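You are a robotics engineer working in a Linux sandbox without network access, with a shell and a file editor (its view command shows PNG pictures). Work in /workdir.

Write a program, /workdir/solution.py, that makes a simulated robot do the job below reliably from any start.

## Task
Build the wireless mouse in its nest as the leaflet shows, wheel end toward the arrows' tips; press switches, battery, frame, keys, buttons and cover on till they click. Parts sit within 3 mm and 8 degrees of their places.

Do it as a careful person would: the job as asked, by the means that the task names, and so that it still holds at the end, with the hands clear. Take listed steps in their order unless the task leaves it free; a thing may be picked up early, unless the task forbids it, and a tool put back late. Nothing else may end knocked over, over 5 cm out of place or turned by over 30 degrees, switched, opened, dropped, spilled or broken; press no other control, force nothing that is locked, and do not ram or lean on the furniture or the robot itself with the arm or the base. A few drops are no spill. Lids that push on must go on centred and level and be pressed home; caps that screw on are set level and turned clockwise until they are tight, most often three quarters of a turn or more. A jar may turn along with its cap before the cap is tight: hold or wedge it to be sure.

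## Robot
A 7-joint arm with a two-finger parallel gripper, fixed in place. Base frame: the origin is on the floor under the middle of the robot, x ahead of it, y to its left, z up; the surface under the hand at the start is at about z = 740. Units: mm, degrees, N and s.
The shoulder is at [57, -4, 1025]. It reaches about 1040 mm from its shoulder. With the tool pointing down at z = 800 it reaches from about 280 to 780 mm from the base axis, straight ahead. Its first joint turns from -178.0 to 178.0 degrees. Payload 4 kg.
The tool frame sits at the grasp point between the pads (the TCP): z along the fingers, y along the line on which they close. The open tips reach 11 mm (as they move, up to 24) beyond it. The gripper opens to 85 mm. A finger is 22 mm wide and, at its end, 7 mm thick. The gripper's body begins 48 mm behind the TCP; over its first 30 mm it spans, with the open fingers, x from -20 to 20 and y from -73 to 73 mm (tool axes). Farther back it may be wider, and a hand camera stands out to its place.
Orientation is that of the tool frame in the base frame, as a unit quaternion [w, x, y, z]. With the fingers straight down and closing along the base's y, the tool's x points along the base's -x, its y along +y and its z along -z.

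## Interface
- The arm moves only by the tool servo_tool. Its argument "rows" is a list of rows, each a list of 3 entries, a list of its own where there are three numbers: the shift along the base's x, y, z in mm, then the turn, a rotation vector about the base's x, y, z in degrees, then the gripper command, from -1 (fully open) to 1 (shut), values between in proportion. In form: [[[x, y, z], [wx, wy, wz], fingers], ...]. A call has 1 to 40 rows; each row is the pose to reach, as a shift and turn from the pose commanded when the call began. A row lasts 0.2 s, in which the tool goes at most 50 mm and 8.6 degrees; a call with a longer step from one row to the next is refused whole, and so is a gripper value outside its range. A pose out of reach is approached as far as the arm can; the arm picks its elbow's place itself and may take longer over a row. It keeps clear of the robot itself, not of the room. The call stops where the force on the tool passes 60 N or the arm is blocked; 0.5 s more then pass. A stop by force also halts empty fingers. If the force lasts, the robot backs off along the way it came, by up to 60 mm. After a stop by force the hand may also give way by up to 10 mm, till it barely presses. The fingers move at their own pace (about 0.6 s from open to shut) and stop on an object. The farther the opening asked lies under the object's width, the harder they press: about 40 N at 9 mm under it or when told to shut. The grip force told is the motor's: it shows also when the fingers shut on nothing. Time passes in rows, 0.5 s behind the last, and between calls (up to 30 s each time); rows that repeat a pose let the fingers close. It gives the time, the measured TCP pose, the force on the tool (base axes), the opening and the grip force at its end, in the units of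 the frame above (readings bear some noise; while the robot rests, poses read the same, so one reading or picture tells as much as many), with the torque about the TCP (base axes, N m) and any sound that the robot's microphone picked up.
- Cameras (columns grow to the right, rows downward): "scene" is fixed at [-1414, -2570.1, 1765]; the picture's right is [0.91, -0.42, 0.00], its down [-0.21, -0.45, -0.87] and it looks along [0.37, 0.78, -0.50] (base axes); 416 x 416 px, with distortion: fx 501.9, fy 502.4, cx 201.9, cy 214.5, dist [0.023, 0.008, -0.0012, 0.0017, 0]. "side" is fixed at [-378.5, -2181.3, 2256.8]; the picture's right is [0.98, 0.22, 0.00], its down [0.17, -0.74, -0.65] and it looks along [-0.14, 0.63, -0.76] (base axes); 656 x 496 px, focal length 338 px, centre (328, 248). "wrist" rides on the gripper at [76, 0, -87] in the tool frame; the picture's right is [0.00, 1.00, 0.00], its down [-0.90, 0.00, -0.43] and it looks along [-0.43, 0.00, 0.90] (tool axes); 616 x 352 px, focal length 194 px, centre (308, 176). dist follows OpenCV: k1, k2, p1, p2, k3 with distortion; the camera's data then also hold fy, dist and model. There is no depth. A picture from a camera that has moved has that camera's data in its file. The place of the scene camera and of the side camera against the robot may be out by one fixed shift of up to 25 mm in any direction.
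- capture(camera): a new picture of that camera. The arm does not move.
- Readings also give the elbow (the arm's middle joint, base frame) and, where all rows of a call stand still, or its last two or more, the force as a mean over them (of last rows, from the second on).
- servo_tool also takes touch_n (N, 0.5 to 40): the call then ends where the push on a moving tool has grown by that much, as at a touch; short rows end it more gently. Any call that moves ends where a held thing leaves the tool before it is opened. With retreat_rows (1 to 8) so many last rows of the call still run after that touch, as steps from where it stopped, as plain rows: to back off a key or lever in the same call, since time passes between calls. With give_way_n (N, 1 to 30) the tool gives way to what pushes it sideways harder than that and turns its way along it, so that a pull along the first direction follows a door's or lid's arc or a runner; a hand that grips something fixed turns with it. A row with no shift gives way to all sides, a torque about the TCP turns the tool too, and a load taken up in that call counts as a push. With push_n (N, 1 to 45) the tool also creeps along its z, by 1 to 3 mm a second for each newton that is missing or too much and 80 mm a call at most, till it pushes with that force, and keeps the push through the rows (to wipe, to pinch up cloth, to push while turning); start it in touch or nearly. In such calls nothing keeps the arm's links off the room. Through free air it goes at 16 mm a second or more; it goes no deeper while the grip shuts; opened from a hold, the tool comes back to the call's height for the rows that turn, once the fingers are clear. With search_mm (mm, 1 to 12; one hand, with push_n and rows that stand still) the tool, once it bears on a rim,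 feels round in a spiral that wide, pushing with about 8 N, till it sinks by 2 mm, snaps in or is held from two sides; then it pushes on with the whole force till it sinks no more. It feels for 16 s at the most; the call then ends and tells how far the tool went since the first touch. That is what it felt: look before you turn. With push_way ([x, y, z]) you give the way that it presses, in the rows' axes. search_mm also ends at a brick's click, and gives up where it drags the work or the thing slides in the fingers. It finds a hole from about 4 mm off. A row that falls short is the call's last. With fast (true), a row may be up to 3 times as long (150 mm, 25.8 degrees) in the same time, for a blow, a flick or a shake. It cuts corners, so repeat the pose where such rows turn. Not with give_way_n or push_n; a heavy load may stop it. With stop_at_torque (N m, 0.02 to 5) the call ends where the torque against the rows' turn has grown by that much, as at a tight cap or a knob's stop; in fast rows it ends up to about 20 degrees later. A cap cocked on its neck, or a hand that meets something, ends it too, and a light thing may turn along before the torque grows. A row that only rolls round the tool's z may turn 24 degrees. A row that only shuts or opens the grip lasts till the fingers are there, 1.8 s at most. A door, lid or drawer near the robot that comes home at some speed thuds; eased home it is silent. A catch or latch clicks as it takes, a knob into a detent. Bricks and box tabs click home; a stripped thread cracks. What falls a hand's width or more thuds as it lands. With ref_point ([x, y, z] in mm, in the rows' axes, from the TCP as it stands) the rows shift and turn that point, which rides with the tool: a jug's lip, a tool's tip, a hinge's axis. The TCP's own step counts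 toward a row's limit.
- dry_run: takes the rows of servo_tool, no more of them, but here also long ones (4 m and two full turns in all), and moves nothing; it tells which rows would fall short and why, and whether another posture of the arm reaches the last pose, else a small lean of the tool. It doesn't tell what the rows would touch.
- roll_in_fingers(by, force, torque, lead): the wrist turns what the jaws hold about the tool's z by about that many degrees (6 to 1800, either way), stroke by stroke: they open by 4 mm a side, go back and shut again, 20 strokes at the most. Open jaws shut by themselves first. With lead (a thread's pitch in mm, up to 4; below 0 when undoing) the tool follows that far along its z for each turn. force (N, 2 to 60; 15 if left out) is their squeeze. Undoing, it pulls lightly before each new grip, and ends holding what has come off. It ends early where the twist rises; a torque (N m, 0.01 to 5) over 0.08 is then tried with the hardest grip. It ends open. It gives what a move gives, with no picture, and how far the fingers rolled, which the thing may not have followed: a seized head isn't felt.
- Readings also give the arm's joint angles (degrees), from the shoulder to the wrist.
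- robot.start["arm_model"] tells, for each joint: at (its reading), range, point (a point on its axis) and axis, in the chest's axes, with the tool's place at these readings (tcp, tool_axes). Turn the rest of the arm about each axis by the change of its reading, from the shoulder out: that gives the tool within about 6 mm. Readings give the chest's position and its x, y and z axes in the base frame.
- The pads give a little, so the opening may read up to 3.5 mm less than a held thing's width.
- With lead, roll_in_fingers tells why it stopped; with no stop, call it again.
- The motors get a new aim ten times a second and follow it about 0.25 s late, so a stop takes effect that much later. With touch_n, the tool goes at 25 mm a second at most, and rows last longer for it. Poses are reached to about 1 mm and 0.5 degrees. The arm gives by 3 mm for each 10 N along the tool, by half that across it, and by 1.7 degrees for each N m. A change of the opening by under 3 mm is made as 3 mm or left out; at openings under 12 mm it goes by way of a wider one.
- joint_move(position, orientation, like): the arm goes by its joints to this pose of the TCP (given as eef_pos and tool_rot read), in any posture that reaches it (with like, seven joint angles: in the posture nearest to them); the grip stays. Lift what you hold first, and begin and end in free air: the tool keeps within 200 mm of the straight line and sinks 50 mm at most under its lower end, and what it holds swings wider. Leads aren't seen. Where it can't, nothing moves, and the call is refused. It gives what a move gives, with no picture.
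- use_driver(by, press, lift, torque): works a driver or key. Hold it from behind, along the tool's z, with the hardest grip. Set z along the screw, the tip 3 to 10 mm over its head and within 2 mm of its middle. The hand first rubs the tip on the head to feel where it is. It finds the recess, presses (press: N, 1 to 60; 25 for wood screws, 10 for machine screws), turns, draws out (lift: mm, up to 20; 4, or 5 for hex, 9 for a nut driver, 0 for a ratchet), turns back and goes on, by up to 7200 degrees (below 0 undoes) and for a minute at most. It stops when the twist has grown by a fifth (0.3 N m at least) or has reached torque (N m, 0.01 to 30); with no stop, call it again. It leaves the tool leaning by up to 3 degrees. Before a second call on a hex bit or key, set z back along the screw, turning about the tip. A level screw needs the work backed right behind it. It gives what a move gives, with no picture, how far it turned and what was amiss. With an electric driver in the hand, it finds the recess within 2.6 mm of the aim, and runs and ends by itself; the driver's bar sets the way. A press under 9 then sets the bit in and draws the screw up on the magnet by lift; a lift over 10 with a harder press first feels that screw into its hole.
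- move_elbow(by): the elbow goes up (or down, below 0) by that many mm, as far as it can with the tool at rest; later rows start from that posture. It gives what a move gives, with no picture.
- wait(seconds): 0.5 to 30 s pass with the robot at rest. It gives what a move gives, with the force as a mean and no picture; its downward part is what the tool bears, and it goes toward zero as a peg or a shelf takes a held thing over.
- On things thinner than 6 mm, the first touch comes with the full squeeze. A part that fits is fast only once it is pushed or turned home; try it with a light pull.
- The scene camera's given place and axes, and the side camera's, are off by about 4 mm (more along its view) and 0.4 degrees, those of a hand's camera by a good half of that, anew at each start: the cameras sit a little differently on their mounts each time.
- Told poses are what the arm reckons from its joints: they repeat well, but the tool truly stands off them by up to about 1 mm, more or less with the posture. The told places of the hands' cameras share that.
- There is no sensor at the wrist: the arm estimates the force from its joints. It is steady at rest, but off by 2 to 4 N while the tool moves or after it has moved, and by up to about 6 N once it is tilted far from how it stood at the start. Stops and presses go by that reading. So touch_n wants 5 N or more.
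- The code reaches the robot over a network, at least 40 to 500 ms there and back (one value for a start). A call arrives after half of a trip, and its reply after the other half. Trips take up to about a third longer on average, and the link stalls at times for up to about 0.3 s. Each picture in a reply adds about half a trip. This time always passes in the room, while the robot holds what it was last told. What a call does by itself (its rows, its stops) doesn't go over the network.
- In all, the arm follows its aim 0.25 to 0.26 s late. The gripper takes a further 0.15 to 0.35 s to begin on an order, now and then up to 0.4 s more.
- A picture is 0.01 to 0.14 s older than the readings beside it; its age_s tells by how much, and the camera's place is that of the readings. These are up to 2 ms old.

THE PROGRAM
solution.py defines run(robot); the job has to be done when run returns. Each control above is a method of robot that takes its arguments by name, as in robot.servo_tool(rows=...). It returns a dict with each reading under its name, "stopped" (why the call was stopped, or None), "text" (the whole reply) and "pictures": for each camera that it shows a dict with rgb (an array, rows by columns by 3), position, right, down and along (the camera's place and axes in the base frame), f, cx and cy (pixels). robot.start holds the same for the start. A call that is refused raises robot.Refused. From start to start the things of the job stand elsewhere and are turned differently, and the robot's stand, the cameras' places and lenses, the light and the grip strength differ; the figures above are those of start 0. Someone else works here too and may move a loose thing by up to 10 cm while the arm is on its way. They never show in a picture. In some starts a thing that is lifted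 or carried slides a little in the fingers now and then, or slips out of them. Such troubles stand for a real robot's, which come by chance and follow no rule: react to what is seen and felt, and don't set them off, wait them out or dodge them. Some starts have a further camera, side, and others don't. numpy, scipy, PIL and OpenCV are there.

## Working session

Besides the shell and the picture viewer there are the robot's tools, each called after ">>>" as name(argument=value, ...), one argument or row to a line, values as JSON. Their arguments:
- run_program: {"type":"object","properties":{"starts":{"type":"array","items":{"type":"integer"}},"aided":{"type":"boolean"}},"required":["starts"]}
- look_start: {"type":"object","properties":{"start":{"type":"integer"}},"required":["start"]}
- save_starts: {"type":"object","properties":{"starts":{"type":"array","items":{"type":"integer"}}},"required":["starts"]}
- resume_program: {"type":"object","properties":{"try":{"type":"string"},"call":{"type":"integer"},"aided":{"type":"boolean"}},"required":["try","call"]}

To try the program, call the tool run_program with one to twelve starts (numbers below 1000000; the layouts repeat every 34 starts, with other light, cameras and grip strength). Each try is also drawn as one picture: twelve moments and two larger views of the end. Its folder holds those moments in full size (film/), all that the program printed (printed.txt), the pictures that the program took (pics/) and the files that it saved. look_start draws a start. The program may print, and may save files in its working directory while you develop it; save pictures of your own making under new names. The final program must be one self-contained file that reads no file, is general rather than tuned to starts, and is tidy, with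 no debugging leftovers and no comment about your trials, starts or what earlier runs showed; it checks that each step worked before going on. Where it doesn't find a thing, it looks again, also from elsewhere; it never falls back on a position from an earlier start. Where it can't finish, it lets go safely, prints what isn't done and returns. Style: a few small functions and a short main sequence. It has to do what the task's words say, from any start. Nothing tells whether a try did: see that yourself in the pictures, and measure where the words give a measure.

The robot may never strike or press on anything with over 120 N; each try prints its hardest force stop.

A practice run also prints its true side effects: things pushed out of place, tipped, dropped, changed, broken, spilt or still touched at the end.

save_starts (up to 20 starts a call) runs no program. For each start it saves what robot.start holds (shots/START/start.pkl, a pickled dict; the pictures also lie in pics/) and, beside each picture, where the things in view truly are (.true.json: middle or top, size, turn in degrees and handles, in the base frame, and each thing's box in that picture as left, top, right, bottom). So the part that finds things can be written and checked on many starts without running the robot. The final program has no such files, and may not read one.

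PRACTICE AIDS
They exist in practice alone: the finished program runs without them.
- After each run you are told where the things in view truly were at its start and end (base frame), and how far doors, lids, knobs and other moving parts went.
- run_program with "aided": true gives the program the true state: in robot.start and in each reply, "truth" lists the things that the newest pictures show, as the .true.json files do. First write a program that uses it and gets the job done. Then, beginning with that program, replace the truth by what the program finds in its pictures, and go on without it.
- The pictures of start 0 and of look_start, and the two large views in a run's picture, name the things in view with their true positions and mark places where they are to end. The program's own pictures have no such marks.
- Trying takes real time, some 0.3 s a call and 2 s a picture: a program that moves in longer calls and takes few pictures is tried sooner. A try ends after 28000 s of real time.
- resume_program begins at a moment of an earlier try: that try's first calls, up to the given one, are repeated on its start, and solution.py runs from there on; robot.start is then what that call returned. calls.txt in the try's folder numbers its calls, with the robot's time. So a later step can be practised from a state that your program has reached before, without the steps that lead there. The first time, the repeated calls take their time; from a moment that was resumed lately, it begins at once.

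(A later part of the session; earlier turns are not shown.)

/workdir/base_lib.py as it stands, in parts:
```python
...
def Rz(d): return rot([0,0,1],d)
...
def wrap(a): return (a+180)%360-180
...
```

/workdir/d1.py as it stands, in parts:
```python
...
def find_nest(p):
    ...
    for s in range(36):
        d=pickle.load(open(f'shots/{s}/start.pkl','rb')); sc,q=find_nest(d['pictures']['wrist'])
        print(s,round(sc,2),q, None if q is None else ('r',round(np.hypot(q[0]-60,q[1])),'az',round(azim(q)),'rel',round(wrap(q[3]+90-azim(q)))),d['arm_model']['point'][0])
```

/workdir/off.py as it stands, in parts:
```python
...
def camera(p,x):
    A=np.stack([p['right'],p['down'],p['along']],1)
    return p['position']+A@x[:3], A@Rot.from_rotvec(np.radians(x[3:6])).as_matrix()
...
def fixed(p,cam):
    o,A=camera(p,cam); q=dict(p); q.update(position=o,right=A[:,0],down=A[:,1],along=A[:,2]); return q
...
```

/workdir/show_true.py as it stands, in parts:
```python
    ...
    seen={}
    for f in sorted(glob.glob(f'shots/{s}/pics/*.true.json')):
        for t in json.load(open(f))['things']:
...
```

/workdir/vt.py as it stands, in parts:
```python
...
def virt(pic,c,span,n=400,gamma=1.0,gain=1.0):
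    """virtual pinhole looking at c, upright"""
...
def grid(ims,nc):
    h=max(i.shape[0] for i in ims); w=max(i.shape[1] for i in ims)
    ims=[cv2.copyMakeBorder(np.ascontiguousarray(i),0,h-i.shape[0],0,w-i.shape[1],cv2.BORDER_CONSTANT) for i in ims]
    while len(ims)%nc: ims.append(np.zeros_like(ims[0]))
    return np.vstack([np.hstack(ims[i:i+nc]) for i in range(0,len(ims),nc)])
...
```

View /workdir/start0/pics/000_wrist.png

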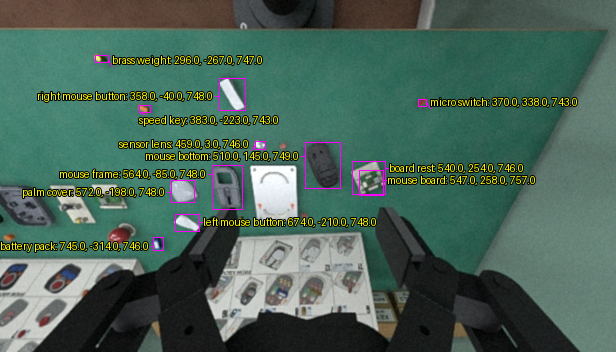

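```bash
cd /workdir && cat > t1.py <<'E'
from m5 import *
P=pickle.load(open('P5e.pkl','rb'))
names=dict(bottom=('oq',130),frame=('fq',130),board=('pq',70),lens=('eq',36),wheel=('wq',60),switch=('sq',24),key=('kq',26),weight=('gq',26),battery=('bq',50),left=('lq',70),palm=('cq',80),nest=('nq',180))
ims=[]
for n,(q,sp) in names.items():
    ps=S(n)
    for p in (ps[0],ps[-1]):
        c=np.array(P[q][:3],float)+[0,0,4]
        ims.append(virt(fixed(p,P['cam']),c,sp,260,.7,1.15))
cv2.imwrite('v/a.png',grid(ims,6))
for p in S('switch'): print(p['position'],p['along'],p['p'],p['gap'])
E
python t1.py; cat runs/005_start1/calls.txt | head -20; python - <<'E'
import json
print(json.dumps(json.load(open('/workdir/shots/0/pics/000_wrist.true.json')))[:900]) if __import__('os').path.exists('/workdir/shots/0/pics/000_wrist.true.json') else print(__import__('glob').glob('/workdir/shots/0/*'))
E
```

```text
[505.6 -81.7 873.3] [ 0.41 -0.14 -0.9 ] [ 576.1 -105.2  786.3] 85.1
[454.4 -65.3 842.1] [ 0.67 -0.23 -0.7 ] [548.8 -96.7 786.2] 85.1
[505.6 -82.5 873.4] [-0.14 -0.41 -0.9 ] [ 480.1 -152.8  786.3] 85.1
[524.2 -30.6 841.6] [-0.23 -0.68 -0.7 ] [ 490.5 -125.2  785.7] 85.1
[506.2 -81.7 872.6] [-0.41  0.14 -0.9 ] [433.5 -55.6 786. ] 85.1
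[ 557.1 -100.6  841.4] [-0.67  0.24 -0.7 ] [460.9 -66.2 785.5] 85.1
[506.1 -81.6 873.7] [ 0.13  0.41 -0.9 ] [528.7  -9.  786. ] 85.1
[ 488.5 -134.   841.7] [ 0.23  0.67 -0.7 ] [520.3 -37.6 785.4] 85.1
[439.1 -59.6 779. ] [ 0.91 -0.31 -0.28] [547.2 -95.6 777.2] 85.1
[529.5 -15.9 780.4] [-0.32 -0.91 -0.28] [ 490.8 -123.8  778.7] 85.1
[ 561.9 -101.2  814.4] [-0.78  0.27 -0.56] [457.7 -64.7 777.2] 85.1
[ 482.3 -148.2  778.9] [ 0.32  0.91 -0.28] [519.2 -38.1 777.2] 85.1
1 7.8 s joint_move
2 8.2 s capture
3 11.3 s servo_tool
4 11.6 s capture
5 14.9 s servo_tool
6 15.2 s capture
7 18.5 s servo_tool
8 18.8 s capture
{"time_s": 0.0, "things": [{"name": "mouse bottom", "centre": [510.0, 145.0, 749.0], "size": [58.0, 114.0, 18.0], "yaw": 113.0, "tilt": 0, "foot_top_z": [740.0, 758.0], "box": [305, 142, 340, 188]}, {"name": "sensor lens", "centre": [459.0, 3.0, 746.0], "size": [20.0, 14.0, 13.0], "yaw": -115.0, "tilt": 0, "foot_top_z": [740.0, 753.0], "box": [255, 141, 265, 149]}, {"name": "mouse board", "centre": [547.0, 258.0, 757.0], "size": [42.0, 54.0, 9.0], "yaw": -62.0, "tilt": 0, "foot_top_z": [752.0, 761.0], "box": [359, 170, 383, 195]}, {"name": "brass weight", "centre": [296.0, -267.0, 747.0], "size": [10.0, 10.0, 14.0], "yaw": -128.0, "tilt": 0, "foot_top_z": [740.0, 754.0], "box": [95, 55, 108, 62]}, {"name": "micro switch", "centre": [370.0, 338.0, 743.0], "size": [6.0, 13.0, 7.0], "yaw": 28.0, "tilt": 90, "foot_top_z": [740.0, 746.0], "box": [418, 99, 426, 106]}, {"name": "battery pack", 
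```

View /workdir/v/a.png

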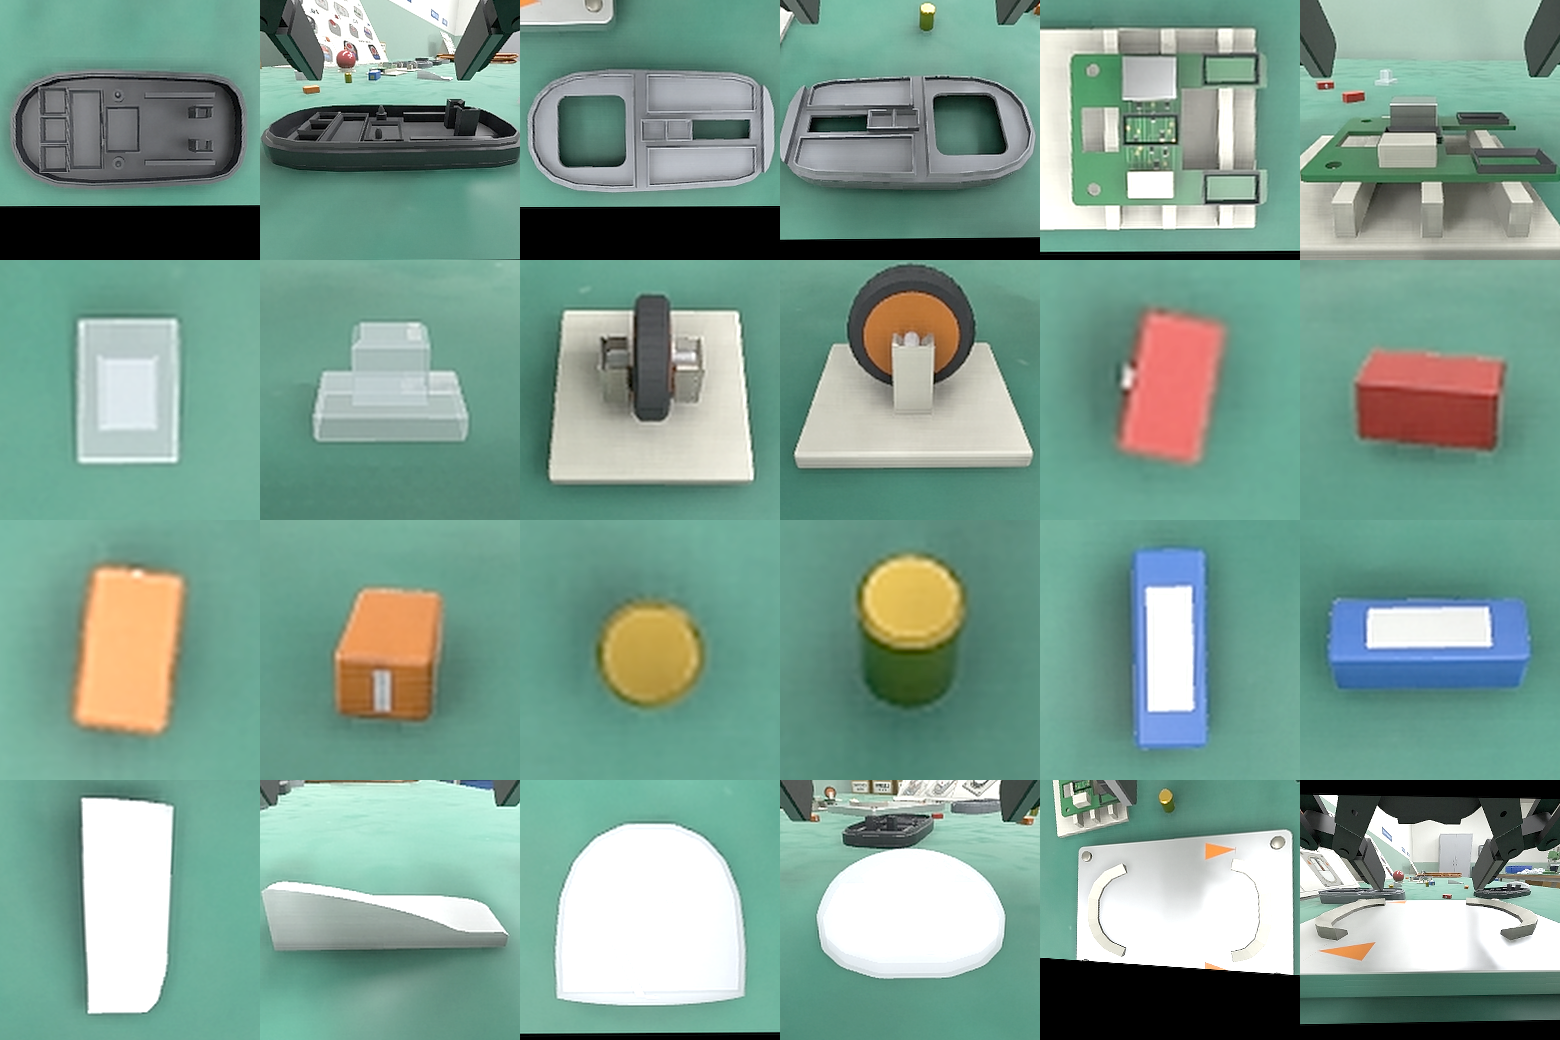

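```bash
cd /workdir && cat > t2.py <<'E'
from d1 import *
import collections
names=collections.Counter(); im=np.full((800,1600,3),255,np.uint8)
col={'mouse bottom':(0,0,0),'sensor lens':(255,200,0),'mouse board':(0,160,0),'brass weight':(0,180,200),'micro switch':(0,0,255),'battery pack':(255,0,0),'speed key':(0,128,255),'left mouse button':(200,0,200),'right mouse button':(200,0,200),'palm cover':(120,0,120),'mouse frame':(120,120,120),'scroll wheel':(0,80,80)}
for s in range(34):
    d=pickle.load(open(f'shots/{s}/start.pkl','rb')); sc,q=find_nest(d['pictures']['wrist'])
    T={}
    for f in glob.glob(f'shots/{s}/pics/*.true.json'):
        for t in json.load(open(f))['things']: T[(t['name'],tuple(t['centre']))]=t
    for (n,c),t in T.items():
        names[n]+=1
        if sc>.5:
            l=Rz(q[3]).T@(np.array(c)-q[:3]); u,v=int(400+l[0]*.6),int(400-l[1]*.6)
            if n in col: cv2.circle(im,(u,v),3,col[n],-1)
            elif 'leaflet' in n: cv2.drawMarker(im,(u,v),(0,0,255) if 'mouse' in n else (0,200,0),cv2.MARKER_SQUARE,6)
            else: cv2.drawMarker(im,(u,v),(170,170,170),cv2.MARKER_TILTED_CROSS,5)
        if n in col: cv2.circle(im,(int(1200-c[1]*.45),int(600-c[0]*.45)),3,col[n],-1)
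    lf=[t for (n,c),t in T.items() if 'leaflet' in n and 'mouse' in n]
    if sc>.5 and lf: print(s,np.round(Rz(q[3]).T@(np.array(lf[0]['centre'])-q[:3]))[:2],round(wrap(lf[0]['yaw']-q[3])),round(q[3]),end=' | ')
for r in (300,730,850): cv2.circle(im,(1200,int(600-60*.45)),int(r*.45),(0,0,0))
for k in range(-600,601,100): cv2.putText(im,str(k),(int(390+k*.6),790),0,.4,(0,0,0)); cv2.putText(im,str(k),(0,int(400-k*.6)),0,.4,(0,0,0))
cv2.imwrite('v/a.png',im); print(names)
E
python t2.py
```

```text
3 [-59. 225.] -2 -45 | Counter({'brass weight': 44, 'micro switch': 37, 'mouse bottom': 34, 'mouse frame': 34, 'left mouse button': 33, 'right mouse button': 33, 'mouse board': 32, 'battery pack': 32, 'speed key': 31, 'palm cover': 28, 'sensor lens': 24, 'board rest': 23, 'scroll wheel': 23, 'wheel stand': 12, 'trackball board': 9, 'red ball': 2, 'encoder roller': 2, 'mouse leaflet': 1, 'roller holder': 1})
```

View /workdir/v/a.png

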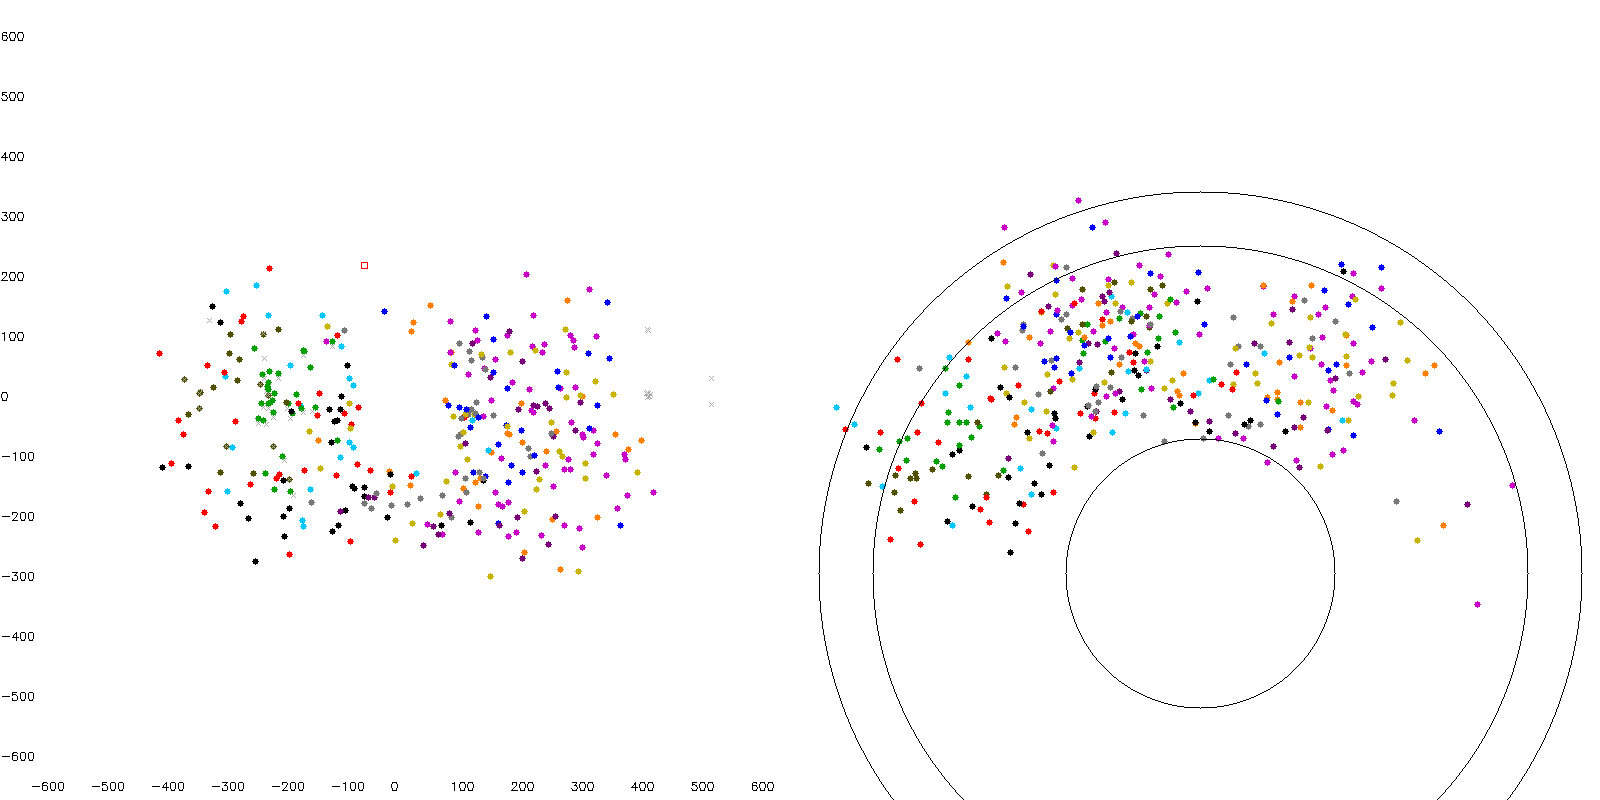

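```bash
mkdir -p /workdir/src && cd /workdir && cat > src/a_geo.py <<'E'
"""Builds the wireless mouse in its nest, guided by the hand camera."""
import itertools

import cv2
import numpy as np
from scipy.spatial import ConvexHull
from scipy.spatial.transform import Rotation


class Trouble(Exception):
    """A step did not work."""


# ---------------------------------------------------------------- poses (4 x 4, mm and degrees)

def shift(x=0.0, y=0.0, z=0.0):
    T = np.eye(4)
    T[:3, 3] = x, y, z
    return T


def turn(x=0.0, y=0.0, z=0.0):
    """The turn with this rotation vector."""
    T = np.eye(4)
    T[:3, :3] = cv2.Rodrigues(np.radians([x, y, z]))[0]
    return T


def at(x, y, z, yaw=0.0):
    return shift(x, y, z) @ turn(z=yaw)


def hand(x, y, z, heading, lean=0.0):
    """A tool pose with the camera's side toward heading and the fingers leaning that way."""
    return at(x, y, z, heading) @ turn(y=-lean) @ turn(x=180)


inv = np.linalg.inv


def apply(T, points):
    return np.asarray(points, float) @ T[:3, :3].T + T[:3, 3]


def rotvec(T):
    return Rotation.from_matrix(T[:3, :3]).as_rotvec(degrees=True)


def wrap(angle):
    return (angle + 180) % 360 - 180


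def bearing(v):
    return np.degrees(np.arctan2(v[1], v[0]))


def apart(A, B):
    """Level distance between two poses."""
    return np.linalg.norm(A[:2, 3] - B[:2, 3])
E
cat > src/dev.py <<'E'


# ---- development wrapper
import pickle as _pk, builtins as _b, traceback as _tb
_out = None
def log(*x):
    global _out
    if _out is None: _out = open('out.txt', 'w')
    _out.write(' '.join(str(np.round(v, 2)) if isinstance(v, (float, np.ndarray, np.floating)) else str(v) for v in x) + '\n'); _out.flush()
np.set_printoptions(suppress=True, precision=2, linewidth=200)
class Rec:
    def __init__(s, r):
        s._r = r; s.start = r.start; s.Refused = r.Refused; s.n = 0; s.f = open('rec.pkl', 'wb'); s.truth = r.start.get('truth')
        _pk.dump(('start', {}, r.start), s.f)
    def __getattr__(s, name):
        def call(**kw):
            out = getattr(s._r, name)(**kw); s.n += 1
            if out.get('truth') is not None: s.truth = out['truth']
            _pk.dump((name, kw, out), s.f); s.f.flush()
            return out
        return call
_run = run
def run(robot):
    global REC
    REC = Rec(robot)
    try: _run(REC)
    except Exception: log(_tb.format_exc()); print(_tb.format_exc()[-600:])
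E
cat > src/x_survey.py <<'E'

AXIS = np.array([60.0, 0.0])
def reading_pose(r):
    w, x, y, z = r['tool_rot']
    T = shift(*r['eef_pos']); T[:3, :3] = Rotation.from_quat([x, y, z, w]).as_matrix(); return T
def polar(T):
    d = T[:2, 3] - AXIS; heading = bearing([-T[1, 1], T[0, 1]])
    return np.array([np.hypot(*d), bearing(d), T[2, 3], wrap(heading - bearing(d)), *rotvec(turn(x=180) @ turn(z=-heading) @ T)])
def from_polar(q):
    return shift(*AXIS) @ turn(z=q[1]) @ at(q[0], 0, q[2], q[3]) @ turn(x=180) @ turn(*q[4:])
def around(r, az, z, lean=0):
    return shift(*AXIS) @ turn(z=az) @ hand(r, 0, z, 0, lean)
class Arm:
    def __init__(s, robot):
        s.robot = robot; s.last = robot.start; s.aim = reading_pose(robot.start); s.g = -1.0
    def home(s, az):
        T = around(430, az, 1040); x, y, z, w = Rotation.from_matrix(T[:3, :3]).as_quat()
        s.last = s.robot.joint_move(position=T[:3, 3].tolist(), orientation=[w, x, y, z], like=[az, 20, 0, 85, 0, 80, 0]); s.aim = reading_pose(s.last)
    def move(s, T):
        a, b = polar(s.aim), polar(T); d = b - a
        n = int(max(np.linalg.norm([d[0], d[2], np.radians(d[1]) * max(a[0], b[0])]) / 45, np.hypot(d[1] + d[3], np.linalg.norm(d[4:])) / 8)) + 1
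        way = [from_polar(a + d * k / n) for k in range(1, n + 1)]
        for i in range(0, n, 20):
            rows = [[(P - s.aim)[:3, 3].tolist(), rotvec(P @ inv(s.aim)).tolist(), s.g] for P in way[i:i + 20]]
            s.last = s.robot.servo_tool(rows=rows); s.aim = way[i:i + 20][-1]
            log(s.last['stopped'], (reading_pose(s.last) - s.aim)[:3, 3], rotvec(reading_pose(s.last) @ inv(s.aim)), s.last['joint angles'])
    def look(s):
        return s.robot.capture(camera='wrist')['pictures']['wrist']
def proj(pic,P):
    d=np.asarray(P,float)-pic['position']; z=d@pic['along']
    return np.stack([pic['cx']+pic['f']*(d@pic['right'])/z, pic['cy']+pic['f']*(d@pic['down'])/z],-1)
def Rz(a): return turn(z=a)[:3,:3]
E
sed -n '/^def off_table/,/^    return best/p' d1.py >> src/x_survey.py
cat >> src/x_survey.py <<'E'
def run(robot):
    a = Arm(robot); sc, q = find_nest(robot.start['pictures']['wrist']); a.home(0)
    for az in (0, 45, -45):
        if sc > .6: break
        a.move(around(520, az, 1040)); sc, q = find_nest(a.look())
    log('nest', sc, q)
    r, az = np.hypot(*(q[:2] - AXIS)), bearing(q[:2] - AXIS)
    for d in (-54, -27, 0, 27, 54):
        a.move(around(430, az + d, 950)); a.look()
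    for d in (48, 24, 0, -24, -48):
        a.move(around(np.clip(r + 50, 560, 680), az + d, 950, 22)); a.look()
    a.move(around(430, az - 48, 950))
    for rel in (0, 90, 165, -90):
        h = az + rel; c = q[:2] - np.array([np.cos(np.radians(h)), np.sin(np.radians(h))]) * 25
        a.move(hand(*c, 830, h)); a.look()
E
cat src/a_geo.py src/x_survey.py src/dev.py > solution.py; python -c "import solution"
```

```text
(no output)
```

>>> run_program(
  starts=[0,3,10,19,33,7,12,15,22,26,29,31],
  aided=true,
)

```text
start 0: the program ran to its end; ended at 48 s after 31 calls; force stops 0; side effects: none; picture: runs/009_start0/film.png
truly, at the start (base frame, mm): mouse bottom middle [510.0, 145.0, 749.0], turned 113.0 degrees; sensor lens middle [459.0, 3.0, 746.0], turned -115.0 degrees; mouse board middle [547.0, 258.0, 757.0], turned -62.0 degrees; brass weight middle [296.0, -267.0, 747.0], turned -128.0 degrees; micro switch middle [370.0, 338.0, 743.0], turned 28.0 degrees; battery pack middle [745.0, -314.0, 746.0], turned -8.0 degrees; mouse frame middle [564.0, -85.0, 748.0], turned -90.0 degrees; speed key middle [383.0, -223.0, 743.0], turned 14.0 degrees; left mouse button middle [674.0, -210.0, 748.0], turned -45.0 degrees; right mouse button middle [358.0, -40.0, 748.0], turned -69.0 degrees; palm cover middle [572.0, -198.0, 748.0], turned -76.0 degrees; board rest middle [540.0, 254.0, 746.0], turned -62.0 degrees
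truly, at the end (base frame, mm): mouse bottom middle [510.0, 145.0, 749.0], turned 113.0 degrees; sensor lens middle [459.0, 3.0, 746.0], turned -115.0 degrees; mouse board middle [547.0, 258.0, 757.0], turned -62.0 degrees; brass weight middle [658.0, -66.0, 747.0], turned -118.0 degrees; micro switch middle [461.0, 55.0, 743.0], turned -140.0 degrees; micro switch middle [649.0, 101.0, 743.0], turned -14.0 degrees; mouse frame middle [564.0, -85.0, 748.0], turned -90.0 degrees; right mouse button middle [358.0, -40.0, 748.0], turned -69.0 degrees; board rest middle [540.0, 254.0, 746.0], turned -62.0 degrees; mouse leaflet middle [814.0, 50.0, 873.0], turned -87.0 degrees; wheel stand middle [691.0, 359.0, 750.0], turned -103.0 degrees; board rest middle [594.0, -385.0, 746.0], turned -90.0 degrees

start 3: the program ran to its end; ended at 58 s after 31 calls; force stops 0; side effects: none; picture: runs/009_start3/film.png
truly, at the start (base frame, mm): mouse bottom middle [373.0, 384.0, 749.0], turned 126.0 degrees; sensor lens middle [496.0, 519.0, 746.0], turned -25.0 degrees; mouse board middle [395.0, 561.0, 757.0], turned -60.0 degrees; brass weight middle [660.0, 187.0, 747.0], turned 34.0 degrees; brass weight middle [491.0, 284.0, 747.0], turned -74.0 degrees; brass weight middle [420.0, 341.0, 747.0], turned -77.0 degrees; micro switch middle [445.0, 463.0, 743.0], turned -173.0 degrees; battery pack middle [828.0, 239.0, 746.0], turned -66.0 degrees; mouse frame middle [624.0, 307.0, 748.0], turned 166.0 degrees; speed key middle [584.0, 380.0, 743.0], turned 23.0 degrees; left mouse button middle [828.0, 435.0, 748.0], turned -137.0 degrees; right mouse button middle [661.0, 52.0, 748.0], turned 156.0 degrees; palm cover middle [419.0, 230.0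, 748.0], turned -149.0 degrees; board rest middle [388.0, 557.0, 746.0], turned -60.0 degrees; mouse leaflet middle [647.0, 636.0, 873.0], turned -47.0 degrees; trackball board middle [834.0, 148.0, 757.0], turned -45.0 degrees
truly, at the end (base frame, mm): mouse bottom middle [373.0, 384.0, 749.0], turned 126.0 degrees; sensor lens middle [496.0, 519.0, 746.0], turned -25.0 degrees; mouse board middle [395.0, 561.0, 757.0], turned -60.0 degrees; brass weight middle [491.0, 284.0, 747.0], turned -74.0 degrees; brass weight middle [420.0, 341.0, 747.0], turned -77.0 degrees; micro switch middle [313.0, 504.0, 743.0], turned -17.0 degrees; micro switch middle [445.0, 463.0, 743.0], turned -173.0 degrees; mouse frame middle [624.0, 307.0, 748.0], turned 166.0 degrees; speed key middle [584.0, 380.0, 743.0], turned 23.0 degrees; palm cover middle [419.0, 230.0, 748.0], turned -149.0 degrees; board rest middle [388.0, 557.0, 746.0], turned -60.0 degrees; mouse leaflet middle [647.0, 636.0, 873.0], turned -47.0 degrees; wheel stand middle [337.0, 736.0, 750.0], turned -49.0 degrees

start 10: the program ran to its end; ended at 57 s after 33 calls; force stops 0; side effects: none; picture: runs/009_start10/film.png
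truly, at the start (base frame, mm): mouse bottom middle [394.0, 10.0, 749.0], turned 138.0 degrees; sensor lens middle [415.0, 166.0, 746.0], turned 140.0 degrees; mouse board middle [667.0, 66.0, 757.0], turned -57.0 degrees; scroll wheel middle [706.0, 190.0, 758.0], turned 7.0 degrees; battery pack middle [365.0, -342.0, 746.0], turned -15.0 degrees; mouse frame middle [620.0, -302.0, 748.0], turned -178.0 degrees; left mouse button middle [505.0, -362.0, 748.0], turned 122.0 degrees; right mouse button middle [496.0, -210.0, 748.0], turned 108.0 degrees; palm cover middle [406.0, -230.0, 748.0], turned -167.0 degrees
truly, at the end (base frame, mm): mouse bottom middle [394.0, 10.0, 749.0], turned 138.0 degrees; mouse board middle [667.0, 66.0, 757.0], turned -57.0 degrees; brass weight middle [463.0, -167.0, 747.0], turned 20.0 degrees; micro switch middle [729.0, -160.0, 743.0], turned -81.0 degrees; mouse frame middle [620.0, -302.0, 748.0], turned -178.0 degrees; speed key middle [658.0, -212.0, 743.0], turned -110.0 degrees; speed key middle [704.0, -243.0, 743.0], turned -113.0 degrees; left mouse button middle [505.0, -362.0, 748.0], turned 122.0 degrees; right mouse button middle [496.0, -210.0, 748.0], turned 108.0 degrees; board rest middle [660.0, 62.0, 746.0], turned -57.0 degrees; mouse leaflet middle [870.0, -124.0, 873.0], turned -88.0 degrees; trackball board middle [594.0, -535.0, 757.0], turned -90.0 degrees

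start 19: the program ran to its end; ended at 50 s after 33 calls; force stops 0; side effects: none; picture: runs/009_start19/film.png
truly, at the start (base frame, mm): mouse bottom middle [333.0, 535.0, 749.0], turned 125.0 degrees; sensor lens middle [165.0, 549.0, 746.0], turned -170.0 degrees; mouse board middle [334.0, 712.0, 757.0], turned -31.0 degrees; scroll wheel middle [269.0, 631.0, 758.0], turned 66.0 degrees; brass weight middle [517.0, 435.0, 747.0], turned -26.0 degrees; brass weight middle [501.0, 339.0, 747.0], turned -173.0 degrees; brass weight middle [438.0, 389.0, 747.0], turned -148.0 degrees; micro switch middle [436.0, 619.0, 743.0], turned 112.0 degrees; micro switch middle [372.0, 628.0, 743.0], turned -88.0 degrees; micro switch middle [212.0, 392.0, 743.0], turned -26.0 degrees; battery pack middle [503.0, 285.0, 746.0], turned 8.0 degrees; mouse frame middle [612.0, 111.0, 748.0], turned -74.0 degrees; speed key middle [583.0, 257.0, 743.0], turned -9.0 degrees; speed key middle [406.0, 408.0, 743.0], turned -124.0 degrees; left mouse button middle [387.0, 328.0, 748.0], turned 17.0 degrees; right mouse button middle [408.0, 242.0, 748.0], turned -161.0 degrees
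truly, at the end (base frame, mm): mouse bottom middle [333.0, 535.0, 749.0], turned 125.0 degrees; mouse board middle [334.0, 712.0, 757.0], turned -31.0 degrees; scroll wheel middle [269.0, 631.0, 758.0], turned 66.0 degrees; brass weight middle [517.0, 435.0, 747.0], turned -26.0 degrees; brass weight middle [438.0, 389.0, 747.0], turned -148.0 degrees; micro switch middle [436.0, 619.0, 743.0], turned 112.0 degrees; micro switch middle [372.0, 628.0, 743.0], turned -88.0 degrees; micro switch middle [212.0, 392.0, 743.0], turned -26.0 degrees; battery pack middle [503.0, 285.0, 746.0], turned 8.0 degrees; mouse frame middle [612.0, 111.0, 748.0], turned -74.0 degrees; speed key middle [406.0, 408.0, 743.0], turned -124.0 degrees; left mouse button middle [387.0, 328.0, 748.0], turned 17.0 degrees; right mouse button middle [408.0, 242.0, 748.0], turned -161.0 degrees; wheel stand middle [269.0, 631.0, 750.0], turned -24.0 degrees; mouse leaflet middle [640.0, 643.0, 873.0], turned -41.0 degrees; board rest middle [330.0, 705.0, 746.0], turned -31.0 degrees

start 33: the program ran to its end; ended at 51 s after 33 calls; force stops 0; side effects: none; picture: runs/009_start33/film.png
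truly, at the start (base frame, mm): mouse bottom middle [663.0, 5.0, 749.0], turned -176.0 degrees; sensor lens middle [512.0, 119.0, 746.0], turned -168.0 degrees; mouse board middle [490.0, -29.0, 757.0], turned -93.0 degrees; scroll wheel middle [630.0, 120.0, 758.0], turned 8.0 degrees; brass weight middle [558.0, -79.0, 747.0], turned 85.0 degrees; brass weight middle [532.0, -460.0, 747.0], turned 36.0 degrees; micro switch middle [624.0, 217.0, 743.0], turned 22.0 degrees; battery pack middle [738.0, -404.0, 746.0], turned 95.0 degrees; mouse frame middle [389.0, -135.0, 748.0], turned -103.0 degrees; speed key middle [422.0, -294.0, 743.0], turned -4.0 degrees; left mouse button middle [529.0, -382.0, 748.0], turned 82.0 degrees; right mouse button middle [398.0, -477.0, 748.0], turned -172.0 degrees; palm cover middle [493.0, -301.0, 748.0], turned -37.0 degrees; board rest middle [482.0, -29.0, 746.0], turned -93.0 degrees; trackball board middle [594.0, -585.0, 757.0], turned -90.0 degrees
truly, at the end (base frame, mm): mouse bottom middle [663.0, 5.0, 749.0], turned -176.0 degrees; mouse board middle [490.0, -29.0, 757.0], turned -93.0 degrees; brass weight middle [705.0, -223.0, 747.0], turned 116.0 degrees; brass weight middle [558.0, -79.0, 747.0], turned 85.0 degrees; micro switch middle [560.0, -47.0, 743.0], turned 178.0 degrees; micro switch middle [708.0, -288.0, 743.0], turned -126.0 degrees; mouse frame middle [389.0, -135.0, 748.0], turned -103.0 degrees; speed key middle [675.0, -267.0, 743.0], turned 109.0 degrees; left mouse button middle [529.0, -382.0, 748.0], turned 82.0 degrees; right mouse button middle [398.0, -477.0, 748.0], turned -172.0 degrees; board rest middle [482.0, -29.0, 746.0], turned -93.0 degrees; mouse leaflet middle [863.0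, -212.0, 873.0], turned -91.0 degrees; wheel stand middle [630.0, 120.0, 750.0], turned -82.0 degrees; trackball board middle [594.0, -585.0, 757.0], turned -90.0 degrees; board rest middle [594.0, -585.0, 746.0], turned -90.0 degrees

start 7: the program ran to its end; ended at 52 s after 31 calls; force stops 0; side effects: none; picture: runs/009_start7/film.png
truly, at the start (base frame, mm): mouse bottom middle [473.0, 444.0, 749.0], turned -47.0 degrees; mouse board middle [417.0, 559.0, 757.0], turned -15.0 degrees; brass weight middle [581.0, 289.0, 747.0], turned 149.0 degrees; brass weight middle [640.0, 352.0, 747.0], turned -87.0 degrees; micro switch middle [374.0, 357.0, 743.0], turned -27.0 degrees; battery pack middle [538.0, 199.0, 746.0], turned 13.0 degrees; mouse frame middle [626.0, 151.0, 748.0], turned 128.0 degrees; left mouse button middle [719.0, 88.0, 748.0], turned 124.0 degrees; right mouse button middle [741.0, 321.0, 748.0], turned -136.0 degrees; palm cover middle [463.0, 179.0, 748.0], turned -141.0 degrees
truly, at the end (base frame, mm): mouse bottom middle [473.0, 444.0, 749.0], turned -47.0 degrees; sensor lens middle [452.0, 686.0, 746.0], turned -20.0 degrees; mouse board middle [417.0, 559.0, 757.0], turned -15.0 degrees; scroll wheel middle [301.0, 540.0, 758.0], turned 36.0 degrees; brass weight middle [581.0, 289.0, 747.0], turned 149.0 degrees; brass weight middle [640.0, 352.0, 747.0], turned -87.0 degrees; micro switch middle [599.0, 467.0, 743.0], turned 142.0 degrees; micro switch middle [374.0, 357.0, 743.0], turned -27.0 degrees; mouse frame middle [626.0, 151.0, 748.0], turned 128.0 degrees; left mouse button middle [719.0, 88.0, 748.0], turned 124.0 degrees; palm cover middle [463.0, 179.0, 748.0], turned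 -141.0 degrees; board rest middle [415.0, 551.0, 746.0], turned -15.0 degrees; mouse leaflet middle [730.0, 563.0, 873.0], turned -49.0 degrees; wheel stand middle [302.0, 540.0, 750.0], turned -54.0 degrees

start 12: the program ran to its end; ended at 56 s after 31 calls; force stops 0; side effects: none; picture: runs/009_start12/film.png
truly, at the start (base frame, mm): mouse bottom middle [415.0, 323.0, 749.0], turned -40.0 degrees; mouse board middle [515.0, 566.0, 757.0], turned -78.0 degrees; brass weight middle [484.0, 212.0, 747.0], turned -13.0 degrees; brass weight middle [470.0, 80.0, 747.0], turned -43.0 degrees; battery pack middle [581.0, 204.0, 746.0], turned -124.0 degrees; mouse frame middle [634.0, 297.0, 748.0], turned 146.0 degrees; speed key middle [660.0, 225.0, 743.0], turned 136.0 degrees; left mouse button middle [743.0, 135.0, 748.0], turned -78.0 degrees; right mouse button middle [650.0, 112.0, 748.0], turned 102.0 degrees; palm cover middle [723.0, 376.0, 748.0], turned -164.0 degrees; trackball board middle [869.0, 113.0, 757.0], turned -45.0 degrees; board rest middle [869.0, 113.0, 746.0], turned -45.0 degrees
truly, at the end (base frame, mm): mouse bottom middle [415.0, 323.0, 749.0], turned -40.0 degrees; sensor lens middle [313.0, 292.0, 746.0], turned 9.0 degrees; mouse board middle [515.0, 566.0, 757.0], turned -78.0 degrees; brass weight middle [484.0, 212.0, 747.0], turned -13.0 degrees; micro switch middle [376.0, 538.0, 743.0], turned 119.0 degrees; mouse frame middle [634.0, 297.0, 748.0], turned 146.0 degrees; left mouse button middle [743.0, 135.0, 748.0], turned -78.0 degrees; right mouse button middle [650.0, 112.0, 748.0], turned 102.0 degrees; palm cover middle [723.0, 376.0, 748.0], turned -164.0 degrees; board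 rest middle [507.0, 564.0, 746.0], turned -78.0 degrees; mouse leaflet middle [762.0, 575.0, 873.0], turned -49.0 degrees; board rest middle [869.0, 113.0, 746.0], turned -45.0 degrees

start 15: the program ran to its end; ended at 48 s after 31 calls; force stops 0; side effects: none; picture: runs/009_start15/film.png
truly, at the start (base frame, mm): mouse bottom middle [500.0, 136.0, 749.0], turned -90.0 degrees; sensor lens middle [381.0, 320.0, 746.0], turned 10.0 degrees; mouse board middle [576.0, 261.0, 757.0], turned -55.0 degrees; brass weight middle [479.0, -74.0, 747.0], turned -63.0 degrees; brass weight middle [541.0, -325.0, 747.0], turned 140.0 degrees; brass weight middle [438.0, -240.0, 747.0], turned 102.0 degrees; micro switch middle [416.0, 191.0, 743.0], turned 75.0 degrees; battery pack middle [412.0, -173.0, 746.0], turned -66.0 degrees; mouse frame middle [353.0, 79.0, 748.0], turned -72.0 degrees; speed key middle [462.0, -173.0, 743.0], turned -141.0 degrees; speed key middle [698.0, -248.0, 743.0], turned -46.0 degrees; left mouse button middle [442.0, -342.0, 748.0], turned 84.0 degrees; right mouse button middle [305.0, -149.0, 748.0], turned 102.0 degrees; palm cover middle [570.0, -120.0, 748.0], turned -162.0 degrees; board rest middle [570.0, 257.0, 746.0], turned -55.0 degrees; wheel stand middle [667.0, 349.0, 750.0], turned -70.0 degrees
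truly, at the end (base frame, mm): mouse bottom middle [500.0, 136.0, 749.0], turned -90.0 degrees; sensor lens middle [381.0, 320.0, 746.0], turned 10.0 degrees; mouse board middle [576.0, 261.0, 757.0], turned -55.0 degrees; brass weight middle [479.0, -74.0, 747.0], turned -63.0 degrees; micro switch middle [640.0, 125.0, 743.0], turned 31.0 degrees; micro switch middle [416.0, 191.0, 743.0], turned 75.0 degrees; mouse frame middle [353.0, 79.0, 748.0], turned -72.0 degrees; left mouse button middle [442.0, -342.0, 748.0], turned 84.0 degrees; board rest middle [570.0, 257.0, 746.0], turned -55.0 degrees; mouse leaflet middle [787.0, 68.0, 873.0], turned -93.0 degrees; trackball board middle [544.0, -385.0, 757.0], turned -90.0 degrees; board rest middle [544.0, -385.0, 746.0], turned -90.0 degrees

start 22: the program ran to its end; ended at 43 s after 31 calls; force stops 0; side effects: none; picture: runs/009_start22/film.png
truly, at the start (base frame, mm): mouse bottom middle [235.0, 353.0, 749.0], turned 85.0 degrees; sensor lens middle [515.0, 267.0, 746.0], turned 67.0 degrees; mouse board middle [343.0, 535.0, 757.0], turned -21.0 degrees; micro switch middle [293.0, 669.0, 743.0], turned -64.0 degrees; micro switch middle [372.0, 709.0, 743.0], turned -59.0 degrees; micro switch middle [124.0, 622.0, 743.0], turned 37.0 degrees; battery pack middle [670.0, 429.0, 746.0], turned -83.0 degrees; mouse frame middle [600.0, 394.0, 748.0], turned 52.0 degrees; left mouse button middle [591.0, 148.0, 748.0], turned 52.0 degrees; board rest middle [340.0, 528.0, 746.0], turned -21.0 degrees; wheel stand middle [357.0, 638.0, 750.0], turned -22.0 degrees
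truly, at the end (base frame, mm): mouse bottom middle [235.0, 353.0, 749.0], turned 85.0 degrees; mouse board middle [343.0, 535.0, 757.0], turned -21.0 degrees; scroll wheel middle [356.0, 637.0, 758.0], turned 68.0 degrees; brass weight middle [374.0, 267.0, 747.0], turned 79.0 degrees; micro switch middle [372.0, 709.0, 743.0], turned -59.0 degrees; mouse frame middle [600.0, 394.0, 748.0], turned 52.0 degrees; speed key middle [519.0, 357.0, 743.0], turned 135.0 degrees; left mouse button middle [591.0, 148.0, 748.0], turned 52.0 degrees; palm cover middle [425.0, 228.0, 748.0], turned 127.0 degrees; board rest middle [340.0, 528.0, 746.0], turned -21.0 degrees; wheel stand middle [357.0, 638.0, 750.0], turned -22.0 degrees; mouse leaflet middle [697.0, 608.0, 873.0], turned -44.0 degrees; trackball board middle [763.0, 148.0, 757.0], turned -45.0 degrees; board rest middle [763.0, 148.0, 746.0], turned -45.0 degrees

start 26: the program ran to its end; ended at 56 s after 31 calls; force stops 0; side effects: none; picture: runs/009_start26/film.png
truly, at the start (base frame, mm): mouse bottom middle [208.0, 505.0, 749.0], turned 84.0 degrees; sensor lens middle [428.0, 808.0, 746.0], turned 113.0 degrees; mouse board middle [309.0, 653.0, 757.0], turned -18.0 degrees; scroll wheel middle [259.0, 737.0, 758.0], turned 72.0 degrees; micro switch middle [378.0, 787.0, 743.0], turned 105.0 degrees; micro switch middle [350.0, 582.0, 743.0], turned -19.0 degrees; battery pack middle [607.0, 393.0, 746.0], turned 1.0 degrees; mouse frame middle [517.0, 410.0, 748.0], turned -45.0 degrees; speed key middle [563.0, 134.0, 743.0], turned 72.0 degrees; left mouse button middle [596.0, 236.0, 748.0], turned -82.0 degrees; right mouse button middle [353.0, 325.0, 748.0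], turned 33.0 degrees; palm cover middle [315.0, 425.0, 748.0], turned -128.0 degrees; trackball board middle [763.0, 218.0, 757.0], turned -45.0 degrees
truly, at the end (base frame, mm): mouse bottom middle [208.0, 505.0, 749.0], turned 84.0 degrees; mouse board middle [309.0, 653.0, 757.0], turned -18.0 degrees; micro switch middle [350.0, 582.0, 743.0], turned -19.0 degrees; mouse frame middle [517.0, 410.0, 748.0], turned -45.0 degrees; left mouse button middle [596.0, 236.0, 748.0], turned -82.0 degrees; right mouse button middle [353.0, 325.0, 748.0], turned 33.0 degrees; palm cover middle [315.0, 425.0, 748.0], turned -128.0 degrees; board rest middle [306.0, 645.0, 746.0], turned -18.0 degrees; mouse leaflet middle [692.0, 702.0, 873.0], turned -58.0 degrees; wheel stand middle [259.0, 738.0, 750.0], turned -18.0 degrees; trackball board middle [763.0, 218.0, 757.0], turned -45.0 degrees; board rest middle [763.0, 218.0, 746.0], turned -45.0 degrees

start 29: the program ran to its end; ended at 52 s after 31 calls; force stops 0; side effects: none; picture: runs/009_start29/film.png
truly, at the start (base frame, mm): mouse bottom middle [215.0, 402.0, 749.0], turned -33.0 degrees; sensor lens middle [424.0, 375.0, 746.0], turned -109.0 degrees; mouse board middle [477.0, 535.0, 757.0], turned -52.0 degrees; scroll wheel middle [274.0, 514.0, 758.0], turned 66.0 degrees; battery pack middle [725.0, 109.0, 746.0], turned 12.0 degrees; mouse frame middle [420.0, 233.0, 748.0], turned 97.0 degrees; speed key middle [389.0, 413.0, 743.0], turned 7.0 degrees; left mouse button middle [644.0, 316.0, 748.0], turned 34.0 degrees; right mouse button middle [840.0, 211.0, 748.0], turned 163.0 degrees; wheel stand middle [274.0, 514.0, 750.0], turned -24.0 degrees;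 board rest middle [471.0, 531.0, 746.0], turned -52.0 degrees
truly, at the end (base frame, mm): mouse bottom middle [215.0, 402.0, 749.0], turned -33.0 degrees; mouse board middle [477.0, 535.0, 757.0], turned -52.0 degrees; micro switch middle [442.0, 406.0, 743.0], turned 72.0 degrees; micro switch middle [371.0, 539.0, 743.0], turned -156.0 degrees; mouse frame middle [420.0, 233.0, 748.0], turned 97.0 degrees; speed key middle [389.0, 413.0, 743.0], turned 7.0 degrees; left mouse button middle [644.0, 316.0, 748.0], turned 34.0 degrees; board rest middle [471.0, 531.0, 746.0], turned -52.0 degrees; mouse leaflet middle [620.0, 623.0, 873.0], turned -43.0 degrees; wheel stand middle [274.0, 514.0, 750.0], turned -24.0 degrees; board rest middle [834.0, 77.0, 746.0], turned -45.0 degrees

start 31: the program ran to its end; ended at 61 s after 31 calls; force stops 0; side effects: none; picture: runs/009_start31/film.png
truly, at the start (base frame, mm): mouse bottom middle [260.0, 368.0, 749.0], turned -9.0 degrees; mouse board middle [394.0, 535.0, 757.0], turned -56.0 degrees; scroll wheel middle [291.0, 594.0, 758.0], turned 11.0 degrees; micro switch middle [173.0, 468.0, 743.0], turned -177.0 degrees; micro switch middle [202.0, 487.0, 743.0], turned -146.0 degrees; battery pack middle [595.0, 287.0, 746.0], turned -138.0 degrees; mouse frame middle [539.0, 175.0, 748.0], turned 20.0 degrees; left mouse button middle [887.0, 269.0, 748.0], turned -114.0 degrees; right mouse button middle [685.0, 31.0, 748.0], turned 35.0 degrees; palm cover middle [684.0, 201.0, 748.0], turned 161.0 degrees; wheel stand middle [291.0, 594.0, 750.0], turned -79.0 degrees; board rest middle [387.0, 530.0, 746.0], turned -56.0 degrees
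truly, at the end (base frame, mm): mouse bottom middle [260.0, 368.0, 749.0], turned -9.0 degrees; mouse board middle [394.0, 535.0, 757.0], turned -56.0 degrees; brass weight middle [405.0, 429.0, 747.0], turned 152.0 degrees; brass weight middle [479.0, 466.0, 747.0], turned 153.0 degrees; battery pack middle [595.0, 287.0, 746.0], turned -138.0 degrees; mouse frame middle [539.0, 175.0, 748.0], turned 20.0 degrees; speed key middle [466.0, 570.0, 743.0], turned -64.0 degrees; left mouse button middle [887.0, 269.0, 748.0], turned -114.0 degrees; right mouse button middle [685.0, 31.0, 748.0], turned 35.0 degrees; board rest middle [387.0, 530.0, 746.0], turned -56.0 degrees; mouse leaflet middle [744.0, 559.0, 873.0], turned -41.0 degrees; wheel stand middle [291.0, 594.0, 750.0], turned -79.0 degrees; trackball board middle [834.0, 77.0, 757.0], turned -45.0 degrees; board rest middle [834.0, 77.0, 746.0], turned -45.0 degrees
```

```bash
cd /workdir
cat > rl.py <<'E'
import pickle,glob,numpy as np,cv2
np.set_printoptions(suppress=True,precision=2,linewidth=190)
def load(d):
    out=[]
    with open(f'runs/{d}/rec.pkl','rb') as f:
        while True:
            try: out.append(pickle.load(f))
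            except EOFError: return out
def pics(d):
    out=[]; last=None
    for i,(n,kw,r) in enumerate(load(d)):
        if 'eef_pos' in r: last=r
        if n=='capture':
            p=dict(r['pictures']['wrist']); p['truth']=r.get('truth'); p['last']=last; p['call']=i; out.append(p)
    return out
def grid(ims,nc):
    h=max(i.shape[0] for i in ims); w=max(i.shape[1] for i in ims)
    ims=[cv2.copyMakeBorder(np.ascontiguousarray(i),0,h-i.shape[0],0,w-i.shape[1],cv2.BORDER_CONSTANT) for i in ims]
    while len(ims)%nc: ims.append(np.zeros_like(ims[0]))
    return np.vstack([np.hstack(ims[i:i+nc]) for i in range(0,len(ims),nc)])
E
python - <<'E'
import sys; sys.path.insert(0,'/workdir')
from rl import *
P=pics('009_start31')
cv2.imwrite('v/a.png',grid([p['rgb'][...,::-1] for p in P[:12]],3))
print(P[0].keys()); print(P[0]['last'].keys()); print(P[0]['last']['text'])
E
cat runs/009_start31/out.txt
```

```text
dict_keys(['position', 'right', 'down', 'along', 'f', 'cx', 'cy', 'age_s', 'rgb', 'truth', 'last', 'call'])
dict_keys(['stopped', 'text', 'clock', 'eef_pos', 'tool_rot', 'wrist_force', 'moment', 'finger_gap', 'grasp_force', 'joint angles', 'elbow', "joints allow a turn about the tool's z of", 'chest position', 'chest axes', 'truth', 'pictures'])
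clock: 8.4
eef_pos: [472.4, -122.3, 950.4]
tool_rot: [-0.003, 0.99, -0.143, 0.0]
wrist_force: [-0.7, -0.1, -0.2]
moment: [0.04, 0.02, 0.0]
finger_gap: 85.2
grasp_force: 0.0
joint angles: [-11.9, 21.8, 7.0, 97.9, -3.3, 60.5, 3.6]
elbow: [212.9, -38.1, 1415.1]
joints allow a turn about the tool's z of: [240.0, -240.0]
chest position: [-0.1, 0.0, 1024.6]
chest axes: [[1.0, -0.0001, 0.0], [0.0001, 1.0, 0.0], [0.0, 0.0, 1.0]]
nest 1.0 [534.51 365.89 750.   -45.64]
None [-0.18 -1.15  0.4 ] [ 0.34 -0.05 -0.07] [-11.9, 21.8, 7.0, 97.9, -3.3, 60.5, 3.6]
None [0.29 0.14 0.9 ] [-0.24  0.09 -0.19] [8.2, 22.1, -3.3, 97.5, 1.6, 60.6, -1.7]
None [-0.12 -0.07  0.  ] [-0.36 -0.   -0.08] [27.9, 22.8, -13.6, 97.3, 6.3, 60.8, -6.0]
None [-0.7  -0.05  0.4 ] [-0.25 -0.03  0.2 ] [48.0, 24.0, -23.5, 97.0, 10.8, 61.5, -10.1]
None [-0.63 -0.42  0.3 ] [ 0.08 -0.08 -0.18] [68.8, 25.4, -32.5, 97.1, 15.3, 61.9, -14.6]
None [ 0.1  -0.01  0.9 ] [-0.3   0.05 -0.09] [71.2, 38.7, -25.7, 77.1, 23.5, 47.0, -16.3]
None [ 0.38 -0.55  0.3 ] [-0.2   0.12  0.11] [50.0, 37.8, -20.3, 77.4, 18.3, 45.8, -12.7]
None [-0.9   0.38 -0.1 ] [0.11 0.1  0.19] [28.2, 37.1, -16.3, 78.1, 14.6, 44.6, -10.1]
None [ 0.6  -0.24  0.5 ] [0.1  0.18 0.19] [7.3, 36.6, -10.6, 77.8, 9.3, 44.4, -6.2]
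None [0.6 1.4 0.7] [0.15 0.22 0.1 ] [-13.1, 36.1, -4.7, 77.9, 4.0, 44.3, -2.8]
None [ 0.52 -0.04  0.5 ] [-0.1   0.12  0.15] [-15.4, 22.3, -6.8, 97.4, 3.1, 60.6, -2.6]
None [ 0.29 -1.32  0.2 ] [-0.15  0.07 -0.19] [28.4, 49.0, -17.4, 74.7, 15.4, 58.7, -10.7]
None [ 0.43 -0.49  0.4 ] [-0.2  -0.16 -0.1 ] [18.4, 56.3, -37.3, 67.5, 33.6, 66.7, 71.4]
None [ 0.02 -0.11  0.8 ] [ 0.34  0.07 -0.04] [17.0, 63.5, -52.1, 60.5, 46.8, 74.7, 140.3]
None [-0.09 -0.22  0.3 ] [-0.08  0.21  0.02] [29.4, 53.7, -20.3, 65.2, 18.0, 64.2, -6.6]
None [-0.74 -0.69  0.2 ] [0.15 0.05 0.05] [41.5, 50.3, 3.4, 69.0, -3.3, 60.7, -89.9]
```

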